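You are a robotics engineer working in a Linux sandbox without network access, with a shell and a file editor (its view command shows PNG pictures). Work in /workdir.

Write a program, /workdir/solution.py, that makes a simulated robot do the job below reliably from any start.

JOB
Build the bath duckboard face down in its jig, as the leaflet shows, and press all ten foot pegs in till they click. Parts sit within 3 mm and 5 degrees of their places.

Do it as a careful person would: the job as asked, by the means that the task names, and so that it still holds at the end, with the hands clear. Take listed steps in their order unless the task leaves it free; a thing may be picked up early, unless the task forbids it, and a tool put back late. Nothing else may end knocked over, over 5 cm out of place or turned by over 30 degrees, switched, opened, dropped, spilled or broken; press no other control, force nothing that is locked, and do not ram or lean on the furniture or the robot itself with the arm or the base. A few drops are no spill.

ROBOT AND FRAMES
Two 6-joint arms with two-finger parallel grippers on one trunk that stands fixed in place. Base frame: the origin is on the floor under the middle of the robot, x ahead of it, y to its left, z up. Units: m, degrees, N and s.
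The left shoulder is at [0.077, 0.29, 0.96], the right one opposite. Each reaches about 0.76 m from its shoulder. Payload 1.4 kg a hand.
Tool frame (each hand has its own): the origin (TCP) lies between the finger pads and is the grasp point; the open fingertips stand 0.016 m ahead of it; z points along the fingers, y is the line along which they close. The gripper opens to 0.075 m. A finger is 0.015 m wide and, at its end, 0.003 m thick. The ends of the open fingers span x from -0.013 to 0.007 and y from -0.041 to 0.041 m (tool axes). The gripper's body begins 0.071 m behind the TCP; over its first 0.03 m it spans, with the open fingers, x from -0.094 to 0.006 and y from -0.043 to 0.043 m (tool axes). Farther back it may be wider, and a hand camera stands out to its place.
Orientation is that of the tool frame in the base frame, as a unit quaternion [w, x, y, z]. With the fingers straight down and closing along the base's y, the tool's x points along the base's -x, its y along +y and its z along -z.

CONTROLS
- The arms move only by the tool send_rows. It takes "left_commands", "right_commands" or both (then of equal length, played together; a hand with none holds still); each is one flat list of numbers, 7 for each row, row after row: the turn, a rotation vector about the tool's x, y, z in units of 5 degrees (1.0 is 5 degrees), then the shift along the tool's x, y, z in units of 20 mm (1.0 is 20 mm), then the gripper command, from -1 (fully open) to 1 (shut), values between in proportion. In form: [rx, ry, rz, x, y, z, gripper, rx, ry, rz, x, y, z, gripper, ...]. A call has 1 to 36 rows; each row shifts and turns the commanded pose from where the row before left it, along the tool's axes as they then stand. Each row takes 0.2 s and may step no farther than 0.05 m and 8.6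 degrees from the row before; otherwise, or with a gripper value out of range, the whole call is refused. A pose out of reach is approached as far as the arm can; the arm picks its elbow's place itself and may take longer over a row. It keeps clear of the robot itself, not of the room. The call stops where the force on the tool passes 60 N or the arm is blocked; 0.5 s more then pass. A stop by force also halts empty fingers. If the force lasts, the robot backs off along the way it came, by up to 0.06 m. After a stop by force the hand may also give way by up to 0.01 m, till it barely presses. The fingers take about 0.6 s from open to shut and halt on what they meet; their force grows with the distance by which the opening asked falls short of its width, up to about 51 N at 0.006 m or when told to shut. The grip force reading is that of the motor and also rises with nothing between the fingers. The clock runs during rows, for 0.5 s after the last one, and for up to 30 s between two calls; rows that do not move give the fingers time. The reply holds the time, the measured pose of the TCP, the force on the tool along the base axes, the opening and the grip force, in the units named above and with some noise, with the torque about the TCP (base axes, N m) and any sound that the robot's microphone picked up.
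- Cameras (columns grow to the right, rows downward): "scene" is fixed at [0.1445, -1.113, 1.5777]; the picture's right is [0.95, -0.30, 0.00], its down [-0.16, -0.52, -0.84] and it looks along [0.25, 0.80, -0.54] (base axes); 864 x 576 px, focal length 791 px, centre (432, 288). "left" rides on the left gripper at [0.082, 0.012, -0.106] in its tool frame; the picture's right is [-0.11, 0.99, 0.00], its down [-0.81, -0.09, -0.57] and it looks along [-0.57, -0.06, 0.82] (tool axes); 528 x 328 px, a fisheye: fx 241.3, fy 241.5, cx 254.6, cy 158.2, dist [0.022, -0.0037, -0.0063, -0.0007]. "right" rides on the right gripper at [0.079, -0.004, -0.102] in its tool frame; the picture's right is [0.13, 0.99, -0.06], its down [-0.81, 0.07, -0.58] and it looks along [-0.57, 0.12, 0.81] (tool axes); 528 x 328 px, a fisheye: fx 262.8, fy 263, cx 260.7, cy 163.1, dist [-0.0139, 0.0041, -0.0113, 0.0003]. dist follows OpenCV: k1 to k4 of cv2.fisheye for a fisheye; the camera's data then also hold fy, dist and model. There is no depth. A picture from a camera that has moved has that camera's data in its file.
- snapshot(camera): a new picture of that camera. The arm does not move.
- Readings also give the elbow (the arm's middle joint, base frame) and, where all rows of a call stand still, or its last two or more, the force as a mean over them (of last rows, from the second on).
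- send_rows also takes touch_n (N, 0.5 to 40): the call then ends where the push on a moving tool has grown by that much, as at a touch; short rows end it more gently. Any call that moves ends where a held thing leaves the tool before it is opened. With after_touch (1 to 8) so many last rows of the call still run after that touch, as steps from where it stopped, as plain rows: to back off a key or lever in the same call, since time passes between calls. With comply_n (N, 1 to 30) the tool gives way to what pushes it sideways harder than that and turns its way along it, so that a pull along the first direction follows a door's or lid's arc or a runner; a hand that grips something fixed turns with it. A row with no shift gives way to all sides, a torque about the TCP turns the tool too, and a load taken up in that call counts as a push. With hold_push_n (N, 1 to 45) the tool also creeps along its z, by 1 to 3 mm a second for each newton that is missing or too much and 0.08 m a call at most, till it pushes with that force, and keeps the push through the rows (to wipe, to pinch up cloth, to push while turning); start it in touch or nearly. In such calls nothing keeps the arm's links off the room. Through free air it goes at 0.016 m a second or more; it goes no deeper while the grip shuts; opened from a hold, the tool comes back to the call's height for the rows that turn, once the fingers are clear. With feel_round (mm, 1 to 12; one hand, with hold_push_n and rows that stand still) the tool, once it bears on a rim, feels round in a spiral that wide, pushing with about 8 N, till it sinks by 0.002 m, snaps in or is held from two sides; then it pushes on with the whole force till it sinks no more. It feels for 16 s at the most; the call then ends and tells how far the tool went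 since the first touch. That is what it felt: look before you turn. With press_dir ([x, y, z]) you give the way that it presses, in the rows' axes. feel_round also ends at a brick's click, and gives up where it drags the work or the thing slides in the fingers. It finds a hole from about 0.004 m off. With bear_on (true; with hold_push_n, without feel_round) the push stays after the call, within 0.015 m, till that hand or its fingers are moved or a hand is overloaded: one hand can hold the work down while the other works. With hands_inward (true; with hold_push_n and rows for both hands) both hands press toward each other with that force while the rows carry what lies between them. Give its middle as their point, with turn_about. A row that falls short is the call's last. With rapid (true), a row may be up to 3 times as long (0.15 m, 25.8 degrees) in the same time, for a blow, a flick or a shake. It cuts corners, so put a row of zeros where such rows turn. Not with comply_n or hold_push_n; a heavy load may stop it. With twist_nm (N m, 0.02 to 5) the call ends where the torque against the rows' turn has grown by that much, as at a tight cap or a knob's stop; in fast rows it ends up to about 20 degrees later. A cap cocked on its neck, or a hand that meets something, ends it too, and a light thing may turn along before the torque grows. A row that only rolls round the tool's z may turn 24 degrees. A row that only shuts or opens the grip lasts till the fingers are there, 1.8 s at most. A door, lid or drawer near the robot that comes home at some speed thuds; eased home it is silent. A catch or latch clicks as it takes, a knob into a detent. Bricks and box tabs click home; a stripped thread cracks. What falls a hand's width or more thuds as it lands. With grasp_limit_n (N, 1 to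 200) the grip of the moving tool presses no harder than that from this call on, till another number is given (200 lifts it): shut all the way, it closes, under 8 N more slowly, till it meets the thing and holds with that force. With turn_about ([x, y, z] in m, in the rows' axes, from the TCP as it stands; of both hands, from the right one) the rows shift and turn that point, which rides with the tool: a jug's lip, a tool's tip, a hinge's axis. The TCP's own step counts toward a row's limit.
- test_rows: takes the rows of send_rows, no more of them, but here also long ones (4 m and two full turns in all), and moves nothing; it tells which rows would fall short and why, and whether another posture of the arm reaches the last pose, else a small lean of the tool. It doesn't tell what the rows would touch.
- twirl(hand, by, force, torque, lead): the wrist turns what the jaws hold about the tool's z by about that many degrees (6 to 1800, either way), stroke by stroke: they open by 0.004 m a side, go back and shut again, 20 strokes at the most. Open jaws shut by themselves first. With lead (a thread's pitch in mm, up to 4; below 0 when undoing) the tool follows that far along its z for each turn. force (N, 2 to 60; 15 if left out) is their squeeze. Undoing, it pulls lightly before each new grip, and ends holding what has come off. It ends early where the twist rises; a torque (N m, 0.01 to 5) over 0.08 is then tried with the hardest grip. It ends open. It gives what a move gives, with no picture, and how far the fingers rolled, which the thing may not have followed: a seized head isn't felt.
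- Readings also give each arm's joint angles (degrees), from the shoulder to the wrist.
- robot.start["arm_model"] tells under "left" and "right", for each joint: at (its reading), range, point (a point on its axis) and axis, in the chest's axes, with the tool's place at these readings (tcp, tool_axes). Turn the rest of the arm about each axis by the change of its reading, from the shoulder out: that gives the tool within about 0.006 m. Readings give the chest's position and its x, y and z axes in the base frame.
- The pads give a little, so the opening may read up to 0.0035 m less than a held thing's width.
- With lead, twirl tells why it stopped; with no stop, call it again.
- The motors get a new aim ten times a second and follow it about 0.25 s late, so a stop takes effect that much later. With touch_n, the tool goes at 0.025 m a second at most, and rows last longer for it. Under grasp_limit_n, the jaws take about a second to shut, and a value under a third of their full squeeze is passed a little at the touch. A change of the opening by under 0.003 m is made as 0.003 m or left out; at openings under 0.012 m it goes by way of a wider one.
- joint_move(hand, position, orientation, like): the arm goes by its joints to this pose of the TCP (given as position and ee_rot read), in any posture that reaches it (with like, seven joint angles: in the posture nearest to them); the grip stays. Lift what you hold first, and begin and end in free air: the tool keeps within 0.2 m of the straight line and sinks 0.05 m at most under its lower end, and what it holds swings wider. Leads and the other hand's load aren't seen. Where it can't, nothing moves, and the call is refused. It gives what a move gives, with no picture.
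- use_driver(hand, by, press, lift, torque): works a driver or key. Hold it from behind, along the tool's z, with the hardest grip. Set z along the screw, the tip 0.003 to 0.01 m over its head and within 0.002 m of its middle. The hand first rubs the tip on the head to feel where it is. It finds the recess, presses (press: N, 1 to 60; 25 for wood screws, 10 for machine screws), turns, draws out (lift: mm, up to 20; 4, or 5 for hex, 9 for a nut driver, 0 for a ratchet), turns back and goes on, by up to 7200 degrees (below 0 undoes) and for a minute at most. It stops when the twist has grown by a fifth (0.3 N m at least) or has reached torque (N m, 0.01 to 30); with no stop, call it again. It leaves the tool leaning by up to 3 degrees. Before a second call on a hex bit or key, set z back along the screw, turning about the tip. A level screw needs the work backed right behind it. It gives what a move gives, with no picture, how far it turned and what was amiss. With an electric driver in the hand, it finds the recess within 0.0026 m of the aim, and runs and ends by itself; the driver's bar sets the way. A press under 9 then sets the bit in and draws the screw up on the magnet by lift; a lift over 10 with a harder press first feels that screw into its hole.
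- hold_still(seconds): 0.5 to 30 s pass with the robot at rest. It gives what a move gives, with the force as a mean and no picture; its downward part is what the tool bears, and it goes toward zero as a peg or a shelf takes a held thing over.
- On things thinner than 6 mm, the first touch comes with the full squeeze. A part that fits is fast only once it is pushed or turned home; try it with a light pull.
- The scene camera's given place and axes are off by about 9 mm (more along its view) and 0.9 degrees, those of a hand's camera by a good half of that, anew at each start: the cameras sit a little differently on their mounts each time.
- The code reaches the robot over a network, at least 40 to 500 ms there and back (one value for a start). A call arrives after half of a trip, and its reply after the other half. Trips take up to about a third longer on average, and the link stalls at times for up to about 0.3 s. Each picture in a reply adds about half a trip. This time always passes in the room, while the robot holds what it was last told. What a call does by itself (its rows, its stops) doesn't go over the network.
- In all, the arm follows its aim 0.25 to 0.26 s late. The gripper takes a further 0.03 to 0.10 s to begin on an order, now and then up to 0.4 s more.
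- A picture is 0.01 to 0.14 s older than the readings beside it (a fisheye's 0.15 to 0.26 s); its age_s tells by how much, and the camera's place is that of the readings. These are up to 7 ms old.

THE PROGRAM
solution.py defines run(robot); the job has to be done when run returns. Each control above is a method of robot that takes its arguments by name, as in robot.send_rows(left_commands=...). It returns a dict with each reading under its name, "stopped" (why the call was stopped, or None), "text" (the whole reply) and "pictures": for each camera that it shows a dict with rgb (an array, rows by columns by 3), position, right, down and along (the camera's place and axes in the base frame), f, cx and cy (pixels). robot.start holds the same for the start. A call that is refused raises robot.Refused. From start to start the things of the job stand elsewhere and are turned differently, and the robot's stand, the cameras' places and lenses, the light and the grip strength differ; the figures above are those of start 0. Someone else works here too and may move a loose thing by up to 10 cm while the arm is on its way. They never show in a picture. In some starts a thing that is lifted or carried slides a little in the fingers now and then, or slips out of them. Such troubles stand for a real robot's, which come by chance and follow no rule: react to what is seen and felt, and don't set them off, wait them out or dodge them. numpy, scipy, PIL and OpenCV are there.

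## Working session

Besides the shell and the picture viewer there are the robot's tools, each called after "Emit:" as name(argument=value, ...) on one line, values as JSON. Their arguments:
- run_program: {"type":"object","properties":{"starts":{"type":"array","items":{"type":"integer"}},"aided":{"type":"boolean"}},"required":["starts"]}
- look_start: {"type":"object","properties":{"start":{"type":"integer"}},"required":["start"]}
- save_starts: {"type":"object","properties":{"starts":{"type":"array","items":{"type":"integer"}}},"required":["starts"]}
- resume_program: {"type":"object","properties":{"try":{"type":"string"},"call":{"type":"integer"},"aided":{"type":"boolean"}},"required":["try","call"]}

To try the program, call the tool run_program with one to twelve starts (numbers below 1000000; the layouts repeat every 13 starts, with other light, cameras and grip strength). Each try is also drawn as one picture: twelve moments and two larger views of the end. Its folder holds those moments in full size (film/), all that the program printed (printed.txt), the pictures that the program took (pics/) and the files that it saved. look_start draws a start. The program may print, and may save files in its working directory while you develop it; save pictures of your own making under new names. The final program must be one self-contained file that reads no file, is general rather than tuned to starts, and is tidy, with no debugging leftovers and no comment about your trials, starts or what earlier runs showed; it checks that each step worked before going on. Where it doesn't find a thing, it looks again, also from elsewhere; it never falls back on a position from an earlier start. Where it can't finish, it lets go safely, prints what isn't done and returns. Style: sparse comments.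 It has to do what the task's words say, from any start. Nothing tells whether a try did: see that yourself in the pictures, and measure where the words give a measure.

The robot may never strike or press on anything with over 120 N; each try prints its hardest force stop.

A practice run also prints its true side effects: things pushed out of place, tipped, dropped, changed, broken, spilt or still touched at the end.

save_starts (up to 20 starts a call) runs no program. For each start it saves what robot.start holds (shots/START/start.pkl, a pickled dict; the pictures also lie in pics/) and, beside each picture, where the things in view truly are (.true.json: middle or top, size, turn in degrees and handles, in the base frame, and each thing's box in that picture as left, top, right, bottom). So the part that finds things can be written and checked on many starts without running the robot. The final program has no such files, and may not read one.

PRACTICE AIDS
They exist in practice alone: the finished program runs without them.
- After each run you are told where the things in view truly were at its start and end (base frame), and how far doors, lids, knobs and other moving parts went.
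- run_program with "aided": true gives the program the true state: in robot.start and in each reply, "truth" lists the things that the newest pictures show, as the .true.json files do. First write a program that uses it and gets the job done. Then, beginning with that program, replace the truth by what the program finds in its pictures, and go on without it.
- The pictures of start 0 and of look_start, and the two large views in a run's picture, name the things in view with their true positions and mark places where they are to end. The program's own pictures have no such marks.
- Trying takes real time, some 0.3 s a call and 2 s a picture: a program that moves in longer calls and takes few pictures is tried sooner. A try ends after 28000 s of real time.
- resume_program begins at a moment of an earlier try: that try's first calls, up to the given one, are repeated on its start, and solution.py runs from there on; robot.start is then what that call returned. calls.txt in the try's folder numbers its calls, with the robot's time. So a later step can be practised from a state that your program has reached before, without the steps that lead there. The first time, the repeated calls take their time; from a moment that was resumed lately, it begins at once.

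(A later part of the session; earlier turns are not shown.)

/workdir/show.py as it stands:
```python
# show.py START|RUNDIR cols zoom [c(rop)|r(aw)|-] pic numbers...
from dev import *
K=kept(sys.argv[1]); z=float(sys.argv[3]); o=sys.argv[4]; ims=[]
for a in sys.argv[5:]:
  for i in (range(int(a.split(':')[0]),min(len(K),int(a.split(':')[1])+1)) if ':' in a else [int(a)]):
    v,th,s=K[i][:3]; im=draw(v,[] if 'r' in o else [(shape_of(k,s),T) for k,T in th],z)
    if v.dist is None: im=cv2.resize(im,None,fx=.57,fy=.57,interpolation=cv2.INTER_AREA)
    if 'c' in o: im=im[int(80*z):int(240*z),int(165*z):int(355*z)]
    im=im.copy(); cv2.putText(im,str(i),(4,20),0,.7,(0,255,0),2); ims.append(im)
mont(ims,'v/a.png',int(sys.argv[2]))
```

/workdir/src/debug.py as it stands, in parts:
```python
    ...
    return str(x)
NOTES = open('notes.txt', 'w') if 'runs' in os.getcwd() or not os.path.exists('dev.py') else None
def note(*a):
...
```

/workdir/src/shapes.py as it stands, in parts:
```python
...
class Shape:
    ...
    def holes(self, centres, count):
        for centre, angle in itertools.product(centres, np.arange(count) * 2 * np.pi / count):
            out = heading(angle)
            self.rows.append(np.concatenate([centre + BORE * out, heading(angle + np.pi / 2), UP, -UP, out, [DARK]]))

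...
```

View /workdir/v/a.png

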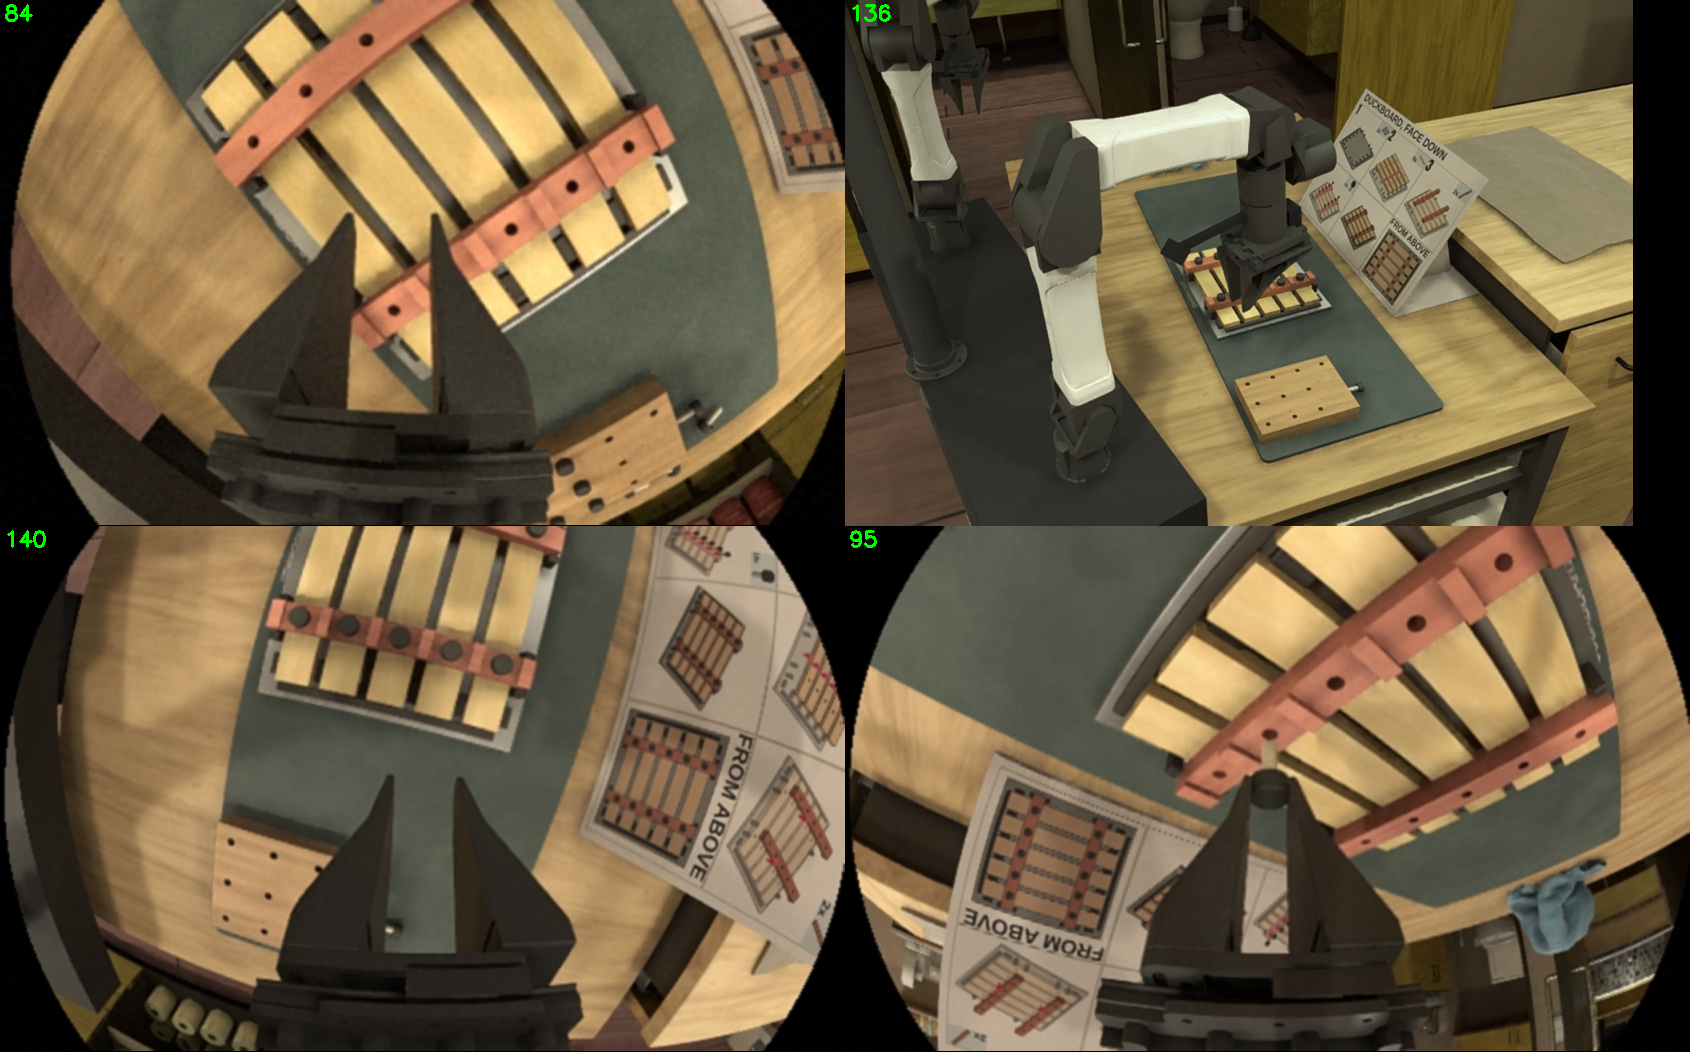

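```bash
cd /workdir
grep -c "STOP.*held thing" runs/0{11,12,13,14,19,20,21,23}*/notes.txt | grep -v ":0"; grep -B3 "SAID.*held thing" runs/023*/notes.txt | cut -c1-170 | sed 's/runs.023_//; s/notes.txt//' | head -80; grep -h SAID runs/023*/notes.txt | cut -d' ' -f5- | sed 's/[0-9.]\+/N/g' | sort | uniq -c | sort -rn | cut -c1-200
```

```text
runs/011_start6/notes.txt:1
runs/012_start6/notes.txt:1
runs/014_start12/notes.txt:1
runs/023_start12/notes.txt:2
runs/023_start3/notes.txt:1
start12/-c180 t623 p56   refit batten 0.95 80 [0.01 0.17 0.03 -0.32 0.22 0.01]
start12/-c181 t628 p56 at grasp [0.28 -0.22 -0.13 -4.0 -1.9 -4.0] open 33.02
start12/-c182 t630 p56 closed 21.60 23.02
start12/:c184 t636 p56 SAID stopped in row 13 (left hand): the held thing left the tool; the commanded pose is now the measured one
--
start12/-c213 t712 p66   refit batten 0.98 96 [-0.21 -0.06 0.02 0.01 0.30 0.03]
start12/-c214 t717 p66 at grasp [-0.06 -0.05 0.09 -0.03 0.93 1.1] open 41.00
start12/-c215 t719 p66 closed 21.90 23.00
start12/:c216 t722 p66 SAID stopped in row 8 (right hand): the held thing left the tool; the commanded pose is now the measured one
--
start3/-c162 t447 p63   refit slat 0.96 71 [-1.4 -1.2 -0.12 0.70 0.06 1.1]
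start3/-c163 t452 p63 at grasp [0.14 0.16 0.06 1.7 0.20 1.1] open 50.02
start3/-c164 t454 p63 closed 31.00 32.02
start3/:c165 t456 p63 SAID stopped in row 7 (left hand): the held thing left the tool; the commanded pose is now the measured one
    484 stops so far: N
     93 heard: snap
      6 stopped in row N (right hand): the arm was blocked; the commanded pose is now the measured one
      2 stopped in row N (left hand): the held thing left the tool; the commanded pose is now the measured one
      1 stopped in row N (right hand): the held thing left the tool; the commanded pose is now the measured one
      1 stopped in row N (left hand): the arm was blocked; the commanded pose is now the measured one
      1 heard: thud
```

```bash
cd /workdir && python sm.py 023 5 8 | cut -c1-420
```

```text
== 5 
 c46 p16 s4l 0.32 m3 z-0.6 | c62 s3l 0 m2 z0.4 | c76 s2l 0 m2 z0.5 | c90 s1l 0 m2 z-0.0 | c104 s0l 0 m2 z-0.0 | c120 b1l 1 m2 z1.1 | c134 b0l 4 m3 z0.4 | c170 p63 Ul t20 l0 o32>6 w13 x2 snap28 z-5.0 | c198 p66 Ul t25 l0 o32>8 w13 x2 snap24 z-3.4 | c222 p69 Ul t25 l0 o32>7 w13 x3 snap36 z-2.3 | c253 p72 Ur t30 l0 o32>4 w13 x1 snap32 z-1.0 | c277 p75 Ul t30 l0 o32>5 w13 x1 snap20 z-1.3 | c299 p78 Ur t40 l0 o32>3 w13 x2
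 c334 p82 Ul t15 l0 o32>3 w14 x0 snapNone z0.8 FAILED the peg did not click 30.40 
 c361 p86 Ul t15 l0 o32>3 w14 x0 snap16 z-0.4 | c374 p87 Lr t40 l0 o32>lay-by w13 | c390 p89 Lr t-35 l0 o32>2 w13 x1 snapNone z6.5 FAILED the peg did not click 30.50 
 c421 p93 Ul t15 l0 o32>2 w14 x0 snapNone z-1.7 FAILED the peg did not click 30.40 
 c446 p96 Lr t40 l-8 o32>lay-by w15 | c460 p98 Ul t10 l0 o32>2 w14 x0 snapNone z-3.6 FAILED the peg did not click 30.50 
 c487 p101 Ul t10 l0 o32>2 w14 x0 snapNone z-2.5 FAILED the peg did not click 30.50 
 c514 p104 Lr t-20 l0 o32>1 w13 x1 snapNone z1.2 FAILED the peg did not click 30.40 
 c546 p108 Ul t40 l0 o32>1 w14 x0 snapNone z-1.4 FAILED the peg did not click 30.40 
 c573 p111 Ul t35 l0 o32>1 w14 x0 snap20 z-1.7 | c587 p112 Lr t25 l8 o20>lay-by w5 | c604 p114 Ll t-35 l0 o32>9 w13 x1 STOP stopped in row 5 (left hand): the arm was blocked; FAILED stopped in row 5 (left hand): the arm was blocked; 
 c637 p119 Ul t15 l0 o32>9 w14 x0 snapNone z-2.0 FAILED the peg did not click 30.40 
 c666 p123 Ul t15 l0 o32>9 w14 x0 snapNone z-1.5 FAILED the peg did not click 30.50 
 c697 p128 Ul t35 l0 o32>9 w14 x0 snapNone z-0.2 FAILED the peg did not click 30.50
== 8 
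 c44 p16 s4l 0.17 m2 z-0.6 | c60 s3l 0 m3 z-1.1 | c76 s2l 0 m2 z-0.3 | c90 s1l 0 m3 z-0.9 | c106 s0l 0 m2 z-0.7 | c122 b1l 0 m2 z-0.1 | c138 b0l 0 m3 z-0.5 | c176 p66 Ul t25 l0 o32>8 w14 x2 snap20 z0.4 | c200 p69 Ul t20 l0 o32>1 w14 x2 snap24 z1.3 | c223 p72 Ur t20 l0 o32>5 w14 x1 snapNone z15.3 FAILED the peg did not click 29.90 
 c255 p76 Ur t20 l0 o32>5 w14 x2 snapNone z14.3 FAILED the peg did not click 29.90 
 c291 p80 Ul t25 l0 o32>0 w14 x1 snap24 z0.7 | c312 p83 Ur t20 l0 o32>5 w14 x1 snapNone z14.9 FAILED the peg did not click 29.70 
 c344 p87 Ll t-35 l0 o32>4 w14 x2 snap20 z1.2 | c367 p90 Lr t-33 l-16 o32>9 w14 x1 snap44 z0.5 | c393 p93 Lr t15 l0 o32>lay-by w14 | c412 p96 Ll t-35 l0 o32>6 w14 x3 snap32 z1.2 | c443 p99 Lr t-33 l16 o32>7 w0 FAILED the fingers did not close on the peg 0.00 
 c454 p101 Lr t40 l0 o32>lay-by w14 | c470 p103 Ll t-35 l0 o32>3 w14 x1 snap36 z-0.0 | c495 p106 Lr t40 l0 o32>lay-by FAILED the peg is not where it was 32.30 
 c515 p114 Lr t40 l24 o32>lay-by w0 FAILED the fingers did not close on the peg 0.00 
 c524 p116 Ll t40 l-24 o20>lay-by w0 FAILED the fingers did not close on the peg 0.00 
 c536 p118 Lr t47 l16 o32>lay-by FAILED the peg is not where it was 31.90 
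 c545 p120 Lr t40 l24 o32>lay-by w0 FAILED the fingers did not close on the peg 0.00 
 c554 p122 Lr t40 l24 o32>lay-by w0 FAILED the fingers did not close on the peg 0.00 
 c563 p124 Lr t44 l24 o20>lay-by w0 FAILED the fingers did not close on the peg 0.00 
 c572 p126 Lr t44 l-24 o46>lay-by FAILED the peg is not where it was 46.00 
 c582 p128 Lr t44 l24 o20>lay-by w0 FAILED the fingers did not close on the peg 0.00 
 c596 p130 Lr t44 l24 o32>lay-by FAILED the peg is not where it was 31.90 
 c607 p132 Lr t44 l24 o20>lay-by FAILED the peg is not where it was 20.00 
 c618 p134 Lr t44 l24 o32>lay-by FAILED the peg is not where it was 31.90 
 c629 p136 Lr t48 l24 o32>lay-by FAILED the peg is not where it was 31.90 
 c640 p138 Lr t52 l16 o32>lay-by FAILED the peg is not where it was 31.90 
 c651 p140 Lr t44 l24 o20>lay-by FAILED the peg is not where it was 20.00 
 c662 p142 Lr t40 l24 o20>lay-by FAILED the peg is not where it was 20.00 
 c673 p144 Lr t44 l-24 o46>lay-by FAILED the peg is not where it was 46.00 
 c684 p146 Lr t44 l24 o20>lay-by FAILED the peg is not where it was 20.00 
 c695 p148 Lr t44 l24 o32>lay-by FAILED the peg is not where it was 31.90 
 c706 p150 Lr t44 l24 o32>lay-by FAILED the peg is not where it was 31.90 
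 c717 p152 Lr t48 l24 o32>lay-by FAILED the peg is not where it was 31.90 
 c728 p154 Lr t48 l24 o20>lay-by FAILED the peg is not where it was 20.00 
 c739 p156 Lr t44 l24 o32>lay-by FAILED the peg is not where it was 31.90 
 c750 p158 Lr t48 l24 o32>lay-by FAILED the peg is not where it was 31.90 
 c762 p160 Lr t44 l24 o32>lay-by FAILED the peg is not where it was 31.90 
 c773 p162 Lr t44 l24 o20>lay-by FAILED the peg is not where it was 20.00 
 c784 p164 Lr t44 l24 o32>lay-by FAILED the peg is not where it was 31.90 
 c795 p166 Lr t52 l16 o32>lay-by FAILED the peg is not where it was 31.90 
 c806 p168 Ll t48 l24 o32>lay-by w0 FAILED the fingers did not close on the peg 0.00 
 c815 p170 Lr t48 l24 o32>lay-by FAILED the peg is not where it was 31.90 
 c826 p172 Lr t44 l24 o32>lay-by FAILED the peg is not where it was 31.90 
 c843 p175 Lr t44 l24 o32>lay-by FAILED the peg is not where it was 31.90 
 c851 p177 Lr t44 l24 o32>lay-by FAILED the peg is not where it was 31.90 
 c863 p179 Lr t44 l24 o20>lay-by FAILED the peg is not where it was 20.00 
 c874 p181 Lr t47 l16 o20>lay-by FAILED the peg is not where it was 20.00 
 c885 p183 Lr t44 l-24 o26>lay-by FAILED the peg is not where it was 26.00 
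 c896 p185 Lr t40 l24 o20>lay-by FAILED the peg is not where it was 20.00 
 c907 p187 Lr t40 l24 o20>lay-by FAILED the peg is not where it was 20.00 
 c918 p189 Lr t40 l24 o20>lay-by FAILED the peg is not where it was 20.00 
 c930 p191 Lr t48 l24 o32>lay-by FAILED the peg is not where it was 31.90 
 c941 p193 Ll t44 l-24 o20>lay-by w0 FAILED the fingers did not close on the peg 0.00 
 c952 p195 Lr t52 l16 o20>lay-by FAILED the peg is not where it was 20.00 
 c961 p197 Lr t48 l-24 o46>lay-by w14 | c977 p199 Lr t-25 l8 o32>lay-by w0 FAILED the fingers did not close on the peg 0.00 
 c990 p201 Ll t-15 l0 o32>lay-by w14 | c1003 p203 Ll t-32 l24 o32>2 w0 FAILED the fingers did not close on the peg 0.00 
 c1014 p206 Ll t20 l0 o20>lay-by w6
```

```bash
cd /workdir && awk '{c=substr($1,2)+0} c>=223 && c<=345' runs/023_start8/notes.txt | grep -v "stops so" | cut -c1-150 | grep -v "refit block\|routes"
```

```text
c223 t676 p72 CHECKPOINT peg2
c223 t676 p72 HOP U [425.4 -195.9 772.8] right tilt 20.00 lean 0.00 open 32.00 5
c227 t701 p72   jig right 0.62 70 [-0.46 -0.39 -0.27 3.4 -2.1 -5.1] 7.91
c227 t701 p73   refit peg 1.00 23 [-0.08 -0.34 -0.00 -1.4 -2.6 -2.4]
c229 t707 p73 at grasp [-0.00 0.35 -0.08 1.3 0.94 -1.7] dz 1.20
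c230 t709 p73 closed 14.30
c230 t709 p73 hold [1.5 0.00 17.4] 19.96
c231 t711 p73 put 0.00 tilt 19.96 lean 0.00 q [50.1 61.0 52.6 41.4 -0.58 1.8]
c233 t719 p73   jig right 0.65 80 [-0.36 -0.48 -0.21 1.4 -4.4 -3.4] 9.77
c233 t719 p74   refit peg 0.97 35 [0.38 2.9 -0.00 -0.32 0.29 -0.61]
c233 t719 p74   refit batten 0.97 83 [0.00 -0.06 0.12 -0.45 0.03 0.01]
c233 t719 p74 hold [2.2 0.33 17.8] 22.86
c233 t719 p74 put 0.00 tilt 22.86 lean 0.00 q [50.6 57.1 60.9 34.6 -1.3 2.1]
c235 t724 p74   jig right 0.71 95 [-0.05 -0.20 -0.24 0.70 -0.93 -1.2] 3.47
c235 t724 p75   refit peg 1.00 36 [-0.10 0.06 0.00 0.08 -0.06 -0.01]
c235 t724 p75   refit batten 0.99 83 [0.00 -0.09 0.06 0.10 -0.29 0.15]
c235 t724 p75 hold [2.2 0.26 17.8] 22.93
c236 t727 p75 try [0.00 0.00] [1.0 0.00] above [1.4 -0.06 10.0] landed [-2.5 -0.06 -4.6]
c237 t728 p75 deeper [-3.8 1.6 -6.5]
c238 t730 p75 push 12 [-4.2 -2.0 12.9] [-0.10 -0.50 12.8] 0
c239 t732 p75 push 16 [-5.4 -1.7 11.2] [0.40 -0.70 16.9] 0
c240 t734 p75 push 20 [-5.5 -2.9 9.7] [-4.5 -5.5 20.4] 0
c241 t736 p75 push 24 [-6.8 -3.9 7.0] [-2.0 -3.0 25.6] 0
c242 t738 p75 push 28 [-9.6 -4.0 0.77] [3.2 2.9 29.3] 0
c243 t739 p75 push 32 [-10.9 -5.3 -2.1] [-5.8 -6.9 33.9] 0
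c244 t741 p75 push 36 [-12.2 -4.7 -3.5] [-9.2 -10.5 37.7] 0
c245 t743 p75 push 40 [-12.0 -5.0 -4.7] [-6.3 -7.3 40.8] 0
c246 t745 p75 push 44 [-11.9 -5.2 -5.0] [-2.6 -3.9 42.4] 0
c247 t747 p75 eased [-2.2 -1.6 15.3]
c249 t750 p75 FAILED the peg did not click 29.90
c255 t771 p75   jig left 0.81 109 [-0.13 -0.04 0.14 0.21 -0.45 0.44] 0.99
c255 t771 p76 HOP U [468.9 -189.4 772.8] right tilt 20.00 lean 0.00 open 32.00 5
c259 t799 p76   jig right 0.51 40 [-0.33 -0.50 -0.10 3.5 -1.5 -5.7] 9.93
c259 t799 p77   refit peg 1.00 19 [-0.05 -0.05 -0.00 -2.2 -5.4 -5.5]
c261 t805 p77 at grasp [0.04 0.16 0.00 1.3 -0.07 -2.9] dz 2.26
c262 t807 p77 closed 14.30
c262 t807 p77 hold [1.4 0.00 18.6] 20.53
c263 t809 p77 put 0.00 tilt 20.53 lean 0.00 q [50.4 59.6 55.4 39.5 -0.73 2.1]
c265 t816 p77   jig right 0.68 91 [-0.10 -0.28 -0.08 0.96 -1.4 -1.7] 2.14
c265 t816 p78   refit peg 0.89 31 [0.26 2.7 -0.00 -0.16 0.20 0.05]
c265 t816 p78   refit batten 0.97 83 [0.01 0.01 -0.06 0.77 -0.08 0.23]
c265 t816 p78 hold [1.7 0.22 18.4] 23.25
c265 t816 p78 put 0.00 tilt 23.25 lean 0.00 q [50.5 56.5 62.2 33.4 -1.3 2.1]
c267 t821 p78   jig right 0.71 100 [0.03 -0.19 -0.08 0.45 -0.77 -1.2] 2.24
c267 t821 p79   refit peg 0.75 27 [0.01 0.06 -0.00 -0.04 0.10 0.01]
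c267 t821 p79   refit batten 0.99 84 [0.00 -0.01 -0.01 0.13 -0.20 0.03]
c267 t821 p79 hold [1.7 0.33 18.4] 23.30
c268 t824 p79 try [0.00 0.00] [1.0 0.00] above [0.69 0.71 5.0] landed [-3.9 0.66 -4.8]
c269 t826 p79 deeper [-5.1 2.6 -6.0]
c272 t832 p79 try [0.00 0.00] [1.0 0.40] above [1.3 0.10 10.8] landed [-1.8 0.13 -5.1]
c273 t834 p79 deeper [-3.2 1.9 -6.8]
c274 t836 p79 push 12 [-3.1 -1.5 12.8] [-0.70 -0.50 11.1] 0
c275 t837 p79 push 16 [-4.0 -2.2 10.9] [-4.8 -5.8 16.9] 0
c276 t839 p79 push 20 [-5.3 -1.6 9.6] [-1.3 -0.20 20.1] 0
c277 t841 p79 push 24 [-7.0 -3.2 6.6] [-1.6 -2.8 24.4] 0
c278 t843 p79 push 28 [-8.7 -5.2 -0.49] [-4.5 -6.5 27.5] 0
c279 t844 p79 push 32 [-9.7 -4.8 -2.0] [-1.2 -1.9 33.0] 0
c280 t846 p79 push 36 [-10.5 -4.8 -3.5] [-4.2 -4.1 37.3] 0
c281 t848 p79 push 40 [-11.7 -4.2 -4.6] [-0.60 -1.5 40.1] 0
c282 t850 p79 push 44 [-12.1 -3.8 -5.3] [-6.8 -8.3 40.3] 0
c283 t852 p79 eased [-1.4 -0.91 14.3]
c285 t855 p79 FAILED the peg did not click 29.90
c291 t876 p79   jig left 0.79 94 [0.01 -0.06 0.22 -0.12 0.71 0.32] 1.13
c291 t876 p80 HOP U [418.6 -151.6 772.8] left tilt 25.00 lean 0.00 open 32.00 0
c293 t895 p80   jig left 0.00 0 [0.00 0.00 0.00 0.00 0.00 0.00] 0.00
c293 t895 p81   refit peg 0.69 25 [-0.35 -0.19 -0.00 -0.06 -0.72 -0.93]
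c295 t901 p81 at grasp [0.02 0.21 0.09 -0.51 -1.3 -1.8] dz 1.89
c296 t903 p81 closed 14.50
c296 t903 p81 hold [3.0 0.00 17.0] 24.72
c297 t906 p81 put 0.00 tilt 24.72 lean 0.00 q [-10.6 19.7 127.9 6.3 0.29 0.70]
c300 t915 p81   jig left 0.74 90 [0.02 0.10 0.14 -0.99 0.56 -0.36] 0.86
c300 t915 p82   refit peg 0.81 30 [-0.01 2.6 0.00 -0.40 -0.06 -0.57]
c300 t915 p82   refit batten 0.99 77 [-0.00 0.05 -0.05 0.28 0.08 -0.06]
c300 t915 p82 hold [3.8 -0.06 17.2] 27.28
c300 t915 p82 put 0.00 tilt 27.28 lean 0.00 q [-10.5 18.4 130.7 2.2 0.44 0.72]
c302 t920 p82   jig left 0.77 95 [-0.03 0.13 -0.08 0.47 -0.36 -0.30] 1.06
c302 t920 p83   refit peg 0.79 30 [-0.05 -0.29 -0.00 -0.03 0.01 -0.09]
c302 t920 p83   refit batten 1.00 57 [0.00 0.03 -0.00 0.16 -0.06 -0.02]
c302 t920 p83 hold [3.8 -0.06 17.3] 26.99
c303 t922 p83 try [0.00 0.00] [1.0 0.00] above [-0.23 0.37 8.1] landed [-0.47 0.11 -5.9]
c304 t924 p83 deeper [-1.2 0.26 -7.7]
c305 t925 p83 push 12 [-1.2 1.3 6.5] [-1.6 -0.20 5.9] 0
c306 t927 p83 push 16 [-1.5 1.3 3.9] [-5.6 1.1 16.1] 0
c307 t929 p83 push 20 [-3.0 1.5 -0.63] [-3.0 -0.30 16.1] 0
c308 t931 p83 SAID heard: snap
c308 t931 p83 push 24 [-3.9 1.5 -3.1] [-3.1 -0.60 21.0] 1
c309 t932 p83 push 28 [-6.4 1.8 -7.4] [-3.0 -0.10 24.9] 2
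c310 t934 p83 eased [0.31 1.7 0.70]
c312 t938 p83 CHECKPOINT peg3
c312 t938 p83 HOP U [462.2 -144.9 772.7] right tilt 20.00 lean 0.00 open 32.00 5
c316 t962 p83   jig right 0.69 85 [-0.27 -0.27 0.00 1.6 -1.2 -3.0] 2.94
c316 t962 p84   refit peg 1.00 23 [-0.35 -0.26 -0.00 -1.4 -1.8 -2.8]
c318 t968 p84 at grasp [0.09 0.14 -0.22 1.7 0.72 -1.8] dz 1.12
c319 t970 p84 closed 14.50
c319 t970 p84 hold [0.67 0.00 17.3] 20.74
c320 t973 p84 put 0.00 tilt 20.74 lean 0.00 q [50.3 59.5 56.0 38.9 -0.89 2.0]
c322 t979 p84   jig right 0.68 92 [-0.01 -0.25 -0.16 1.0 -0.15 -1.1] 1.54
c322 t979 p85   refit peg 0.88 29 [0.38 2.1 -0.00 -0.09 0.16 -0.97]
c322 t979 p85   refit batten 1.00 86 [0.00 0.01 -0.03 0.08 0.10 -0.02]
c322 t979 p85 hold [1.3 0.19 18.2] 22.87
c322 t979 p85 put 0.00 tilt 22.87 lean 0.00 q [50.3 56.9 61.5 34.1 0.49 -2.8]
c324 t984 p85   jig right 0.69 88 [0.07 -0.04 0.02 -1.0 -0.97 0.15] 2.21
c324 t984 p86   refit peg 0.85 28 [0.03 0.06 0.00 0.01 0.09 0.04]
c324 t984 p86   refit batten 1.00 84 [0.00 -0.03 0.01 0.07 -0.06 0.06]
c324 t984 p86 hold [1.2 0.28 18.1] 22.93
c325 t986 p86 try [0.00 0.00] [1.0 0.00] above [-1.5 -0.94 6.1] landed [-2.3 0.65 -4.7]
c326 t988 p86 deeper [-3.1 0.74 -6.3]
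c327 t990 p86 push 12 [-3.8 -2.3 12.8] [-5.6 -7.3 11.8] 0
c328 t992 p86 push 16 [-5.3 -1.4 11.3] [-6.2 -9.5 15.5] 0
c329 t993 p86 push 20 [-5.9 -2.1 9.6] [-5.2 -6.6 21.0] 0
c330 t995 p86 push 24 [-7.6 -3.3 6.5] [-2.8 -3.0 25.7] 0
c331 t997 p86 push 28 [-9.6 -4.8 0.37] [-1.9 -4.3 27.7] 0
c332 t999 p86 push 32 [-10.6 -5.2 -1.8] [-6.0 -6.9 32.6] 0
c333 t1000 p86 push 36 [-12.4 -3.7 -3.1] [-2.9 -4.3 37.6] 0
c334 t1002 p86 push 40 [-11.4 -4.6 -4.4] [-1.1 -0.70 42.0] 0
c335 t1004 p86 push 44 [-12.2 -4.6 -4.9] [-5.3 -6.9 41.9] 0
c336 t1006 p86 eased [-0.95 -2.5 14.9]
c338 t1009 p86 FAILED the peg did not click 29.70
c344 t1030 p86   jig left 0.82 106 [-0.08 -0.06 0.18 0.22 0.15 0.43] 1.08
c344 t1030 p87 found peg L [424.1 134.5 782.5] [-0.27 -0.96 0.01] 0.83 38
c344 t1030 p87 HOP L [425.4 139.3 782.4] left tilt -35.00 lean 0.00 open 32.00 4
```

```bash
cd /workdir && python show.py 023_start8 3 1.1 - 78:83
```

```text
(no output)
```

View /workdir/v/a.png

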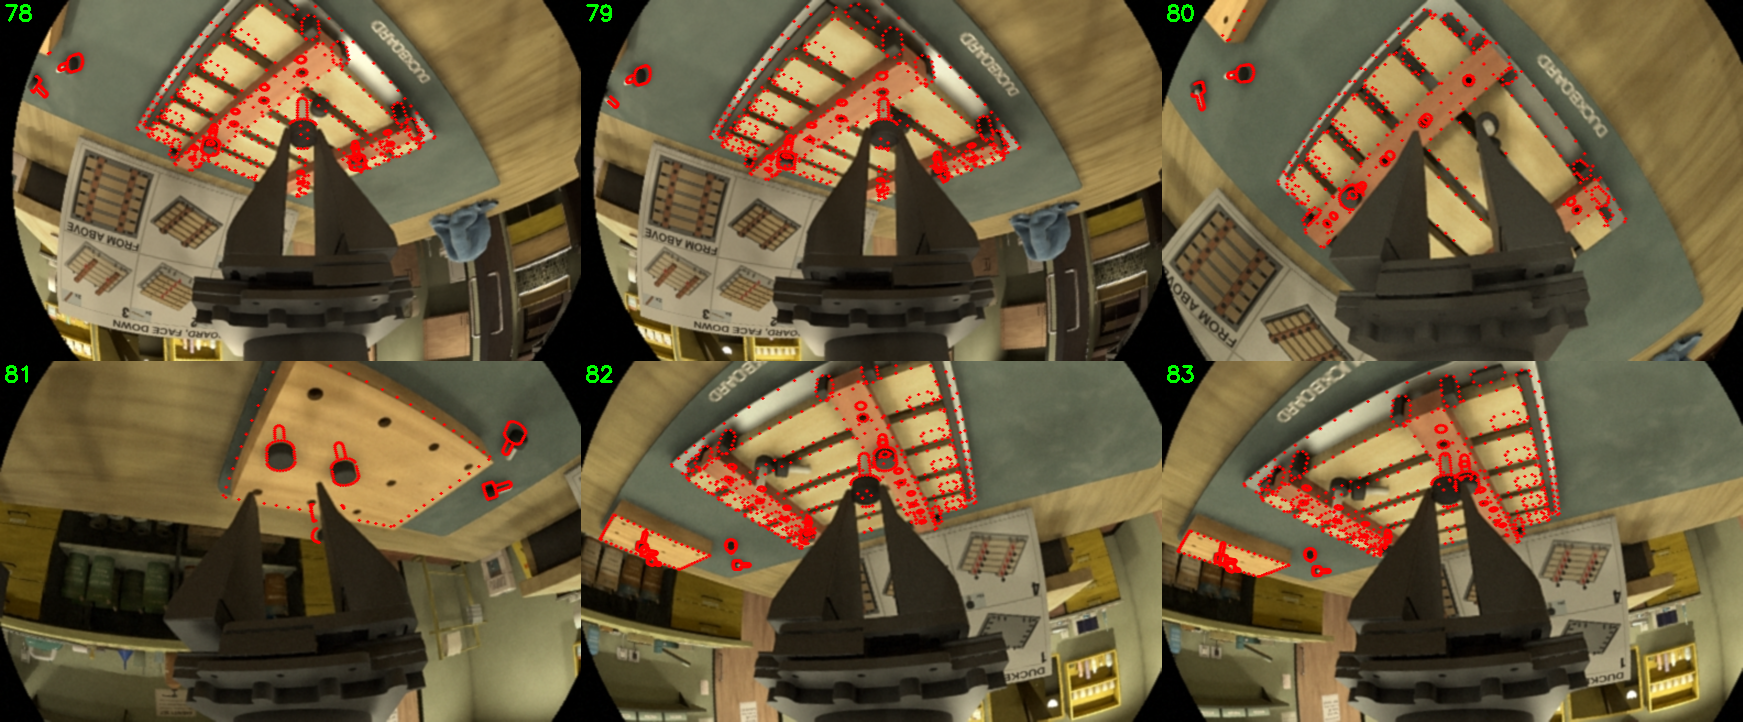

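```bash
cd /workdir && for s in 8 5 7; do echo == $s; awk '{c=substr($1,2)+0} c<=46' runs/023_start$s/notes.txt | grep "jig\|mount" | cut -c1-110; done; grep -h "reach" runs/024*/notes.txt | head -3 | cut -c1-250; cat t22.py t23.py | head -90
```

```text
== 8
c4 t14 p0   jig scene 0.93 325 [0.22 -0.13 0.02 25.8 12.9 -21.3] 0.75
c13 t47 p1 mount left [0.20 -0.01 0.34 2.1 -2.2 2.6] [0.86 0.86 0.88 0.85]
c13 t47 p1   jig left 0.97 259 [1.2 -0.34 -2.3 11.0 -4.7 5.4] 2.32
c13 t47 p2   jig left 0.95 164 [0.02 0.30 0.07 -1.4 0.31 0.70] 2.06
c13 t47 p3   jig left 0.92 211 [0.07 0.13 -0.04 0.49 -0.91 -1.4] 3.54
c13 t47 p4   jig left 1.00 220 [0.09 -0.02 0.02 -1.5 -1.4 -0.24] 19.70
c16 t60 p5   jig left 0.80 261 [0.40 0.44 0.16 -2.1 0.56 -1.7] 2.21
c19 t71 p6   jig left 0.88 198 [-0.24 0.02 -0.18 2.5 -2.4 -1.9] 3.80
c22 t82 p7   jig left 0.89 202 [0.27 0.04 -0.03 -0.49 0.10 0.44] 1.09
c34 t129 p8 mount right [0.27 0.27 -0.21 -3.1 4.6 9.2] [0.91 0.86 0.85 0.85]
c34 t129 p8   jig right 0.94 238 [2.3 2.6 2.3 -29.2 -3.3 10.8] 9.08
c34 t129 p9   jig right 0.98 199 [2.0 0.91 0.28 1.3 11.9 3.4] 70.18
c34 t129 p10   jig right 0.86 191 [0.22 0.20 -0.06 -1.5 2.2 0.03] 47.61
c34 t129 p11   jig right 0.88 197 [0.15 -0.14 -0.07 0.73 -0.43 0.06] 10.63
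c37 t141 p12   jig right 0.79 239 [1.1 -0.06 -0.81 3.1 2.2 1.8] 17.13
c39 t150 p13   jig right 0.84 136 [-0.75 -0.99 -0.67 6.8 1.4 -10.5] 15.13
c41 t158 p14   jig right 0.90 138 [-0.72 0.27 0.94 -5.6 -13.7 -2.4] 30.63
c44 t168 p15   jig scene 0.93 324 [0.01 -0.02 0.00 -0.03 -0.31 -0.06] 0.84
== 5
c4 t9 p0   jig scene 0.91 335 [1.2 -0.48 0.02 -26.0 18.3 -32.1] 5.01
c13 t37 p1 mount left [-0.34 -0.37 0.18 2.3 0.39 -3.5] [0.95 0.92 0.92 0.94]
c13 t37 p1   jig left 0.95 301 [3.3 -0.11 -3.2 -2.7 10.8 10.3] 4.59
c13 t37 p2   jig left 0.98 210 [0.27 -0.08 0.02 -2.2 -2.4 -0.54] 5.34
c13 t37 p3   jig left 0.94 230 [0.11 -0.07 0.15 -1.4 1.4 -0.68] 38.65
c13 t37 p4   jig left 0.99 269 [-0.22 0.55 -0.03 -1.0 0.14 -1.5] 12.25
c16 t48 p5   jig left 0.81 250 [-0.06 0.84 0.34 -8.0 -0.93 -5.7] 10.74
c19 t60 p6   jig left 0.94 101 [-0.07 -0.13 -0.07 2.7 -1.5 -1.6] 2.58
c22 t70 p7   jig left 0.85 238 [-0.03 0.06 0.25 -1.9 1.0 -1.2] 1.60
c34 t116 p8 mount right [0.23 -0.28 -0.08 -5.8 0.51 3.6] [0.91 0.92 0.82 0.82]
c34 t116 p8   jig right 0.98 316 [-1.00 2.4 -2.0 0.94 3.9 -2.8] 5.22
c34 t116 p9   jig right 0.99 263 [-0.22 0.02 -0.03 1.0 -1.5 -2.8] 4.42
c34 t116 p10   jig right 0.89 224 [-0.40 -0.12 -0.02 3.0 1.1 -3.3] 96.84
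c34 t116 p11   jig right 0.95 250 [-0.14 -0.08 -0.05 0.09 0.12 -0.77] 4.17
c37 t128 p12   jig right 0.89 282 [-0.14 -0.36 -0.05 2.2 -0.16 -6.0] 4.58
c40 t137 p13   jig right 0.96 177 [-0.44 0.10 0.09 -2.1 -2.5 -3.2] 2.04
c43 t147 p14   jig right 0.83 164 [0.06 -0.01 0.17 -0.93 0.54 0.44] 1.09
c46 t157 p15   jig scene 0.91 335 [0.15 0.08 0.00 0.02 -0.29 0.24] 1.61
== 7
c4 t10 p0   jig scene 1.00 373 [-0.36 0.07 -0.00 -5.4 10.7 33.1] 0.90
c13 t40 p1 mount left [0.02 -0.44 0.62 -3.3 3.2 -0.20] [0.89 0.88 0.86 0.91]
c13 t40 p1   jig left 0.95 284 [-4.2 -0.25 1.4 -5.9 -16.2 12.7] 5.44
c13 t40 p2   jig left 0.91 176 [-0.48 -0.12 0.25 0.42 -3.7 1.9] 13.73
c13 t40 p3   jig left 0.80 221 [-0.35 0.02 0.15 3.0 -3.2 -0.05] 125.96
c13 t40 p4   jig left 0.89 201 [-0.06 -1.1 0.23 4.8 -4.3 -3.0] 102.86
c16 t51 p5   jig left 0.47 157 [0.30 2.7 0.01 -6.3 0.88 8.5] 25.09
c18 t56 p6   jig left 0.47 155 [0.28 2.8 0.12 -6.4 0.69 8.1] 27.07
c20 t60 p7   jig left 0.42 141 [0.33 2.7 -0.10 -6.8 0.84 8.3] 24.54
c32 t106 p8 mount right [-0.07 0.05 -0.26 -0.79 4.8 -4.9] [0.70 0.89 0.94 0.88]
c32 t106 p8   jig right 0.91 221 [-0.47 0.50 4.1 12.9 0.30 27.1] 13.35
c32 t106 p9   jig right 0.96 204 [0.59 -0.07 0.18 -1.4 -1.2 2.7] 7.74
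c32 t106 p10   jig right 0.87 202 [-0.09 0.11 -0.00 -2.5 2.0 3.0] 60.99
c32 t106 p11   jig right 0.90 198 [0.04 0.10 0.03 -0.07 0.18 0.88] 4.52
c35 t118 p12   jig right 0.80 241 [0.07 -0.28 0.09 6.4 -6.1 7.9] 22.20
c38 t128 p13   jig right 0.92 175 [-0.17 0.12 0.17 0.93 -2.0 1.8] 3.65
c41 t139 p14   jig right 0.85 257 [0.10 0.08 -0.19 -0.41 -3.1 2.8] 6.88
c43 t146 p15   jig scene 1.00 373 [-0.06 0.02 -0.00 -0.07 0.17 0.41] 0.34
c45 t156 p16   jig left 0.36 50 [-0.06 -0.78 0.65 7.0 -8.8 -5.1] 12.02
# independent jig poses for the calibration views of run 023
from dev import *
def qof(st,side,meta):
    T0=forward(side,qread(st,side)); m=inv(T0)@View(st['pictures'][side]).T
    meta=dict(meta); meta['rgb']=np.zeros((8,8,3)); return inverse(side,View(meta).T@inv(m)),m
O={}
for s in map(int,sys.argv[2:]):
    d=f'runs/023_start{s}'; K=kept(f'023_start{s}'); st=start(s); Tj,sc=jig_truth(truth(s)); S=jig_shape(sc)
    files=[f for f in sorted(glob.glob(d+'/pics/*_left.json')+glob.glob(d+'/pics/*_right.json'),key=lambda f:int(f.split('/')[-1].split('_')[0])) if '/000_' not in f][:14]
    D=[]; M={}
    for l in open(d+'/notes.txt'):
        if ' mount ' in l: M[l.split()[4]]=np.array(l.split('[')[1].split(']')[0].split(),float)/U6
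    off=next(i for i in range(9) if K[i][0].dist is not None)
    mounts={}
    for i,f in enumerate(files):
        side='left' if 'left' in f else 'right'; q,m=qof(st,side,json.load(open(f))); mounts[side]=inv(nudge(M[side]))@m
        v=K[i+off][0]; fd=search(v,S,[T for k,T in K[i+off][1] if k=='jig'][0],[1.5,1.5,1,6,6,6],count=4000)
        for _ in range(2): fd=fit(v,S,fd.T,[3,3,3,10,10,10])
        D.append((side,q,inv(v.T)@fd.T,fd.information,fd.support))
    O[s]=(Tj,sc,mounts,D); print(s,round(sc,3),np.round([x[4] for x in D],2),np.round([K[i][2] for i in range(off-1,off+15)],3),flush=True)
pickle.dump(O,open(sys.argv[1],'wb'))
from dev import *
from scipy.optimize import least_squares
O={**pickle.load(open('/tmp/c3a.pkl','rb')),**pickle.load(open('/tmp/c3b.pkl','rb'))}; pickle.dump(O,open('cal3.pkl','wb'))
np.set_printoptions(precision=1,suppress=True,linewidth=220)
for s,(Tj,sc,mounts,D) in O.items():
    B=Belief(np.eye(4)); B.mounts=mounts; B.x[:2]=sc,Tj[2,3]-.01; B.x[4]=yaw_of(B.camera(D[0][0],(D[0][1],0))@D[0][2]); B.put_jig(Tj); L=np.linalg.cholesky(B.P); x0=B.x.copy()
    W=[np.linalg.cholesky(inv(inv(d[3])+covariance([.12,.12,.1,.6,.6,.6]))).T for d in D]
    def err(x):
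        E=[]
        for side,q,rel,*_ in D:
            seen=inv(B.camera(side,(q,0),x))@B.jig(x); seen[:3,3]*=sc/x[0]; E.append(six(inv(rel)@seen))
        return np.array(E)
    r=least_squares(lambda u:np.r_[np.einsum('nij,nj->ni',W,err(x0+L@u)).ravel(),u],0*x0,loss='soft_l1',f_scale=2); x=x0+L@r.x
    print(s,'chi',(r.fun[:84].reshape(14,6)**2).sum(1).round(),'prior',(r.x**2).sum().round(),'ds%',round(100*(x[0]-sc),1),'jig',(x-x0)[1:4]*1000)
    if s in (5,7,8,11):
        for side in BASES: print('   ',*[f"{k} {x[B.index[side,k]]*(U6 if k in('base','tool') else 1/DEG)}" for k in('base','joints','sag','tool')])
    chi=(r.fun[:84].reshape(14,6)**2).sum(1); K=kept(f'023_start{s}'); off=next(i for i in range(9) if K[i][0].dist is not None)
    for i in np.flatnonzero(chi>20):
        side,q,rel,*_=D[i]; rel=rel.copy(); rel[:3,3]*=x[0]/sc; B.x=x
        T=B.jig(x)@inv(rel)@inv(mounts[side]); print('     OUT',i,'q',q/DEG,'dq',np.round((B.motors(side,T)-q)/DEG,2).tolist(),'dp',(T-B.hand(side,q))[:3,3]*1000)
    print('     snapshot q - last q',[np.round(np.abs(0),1) for i in ()])
```

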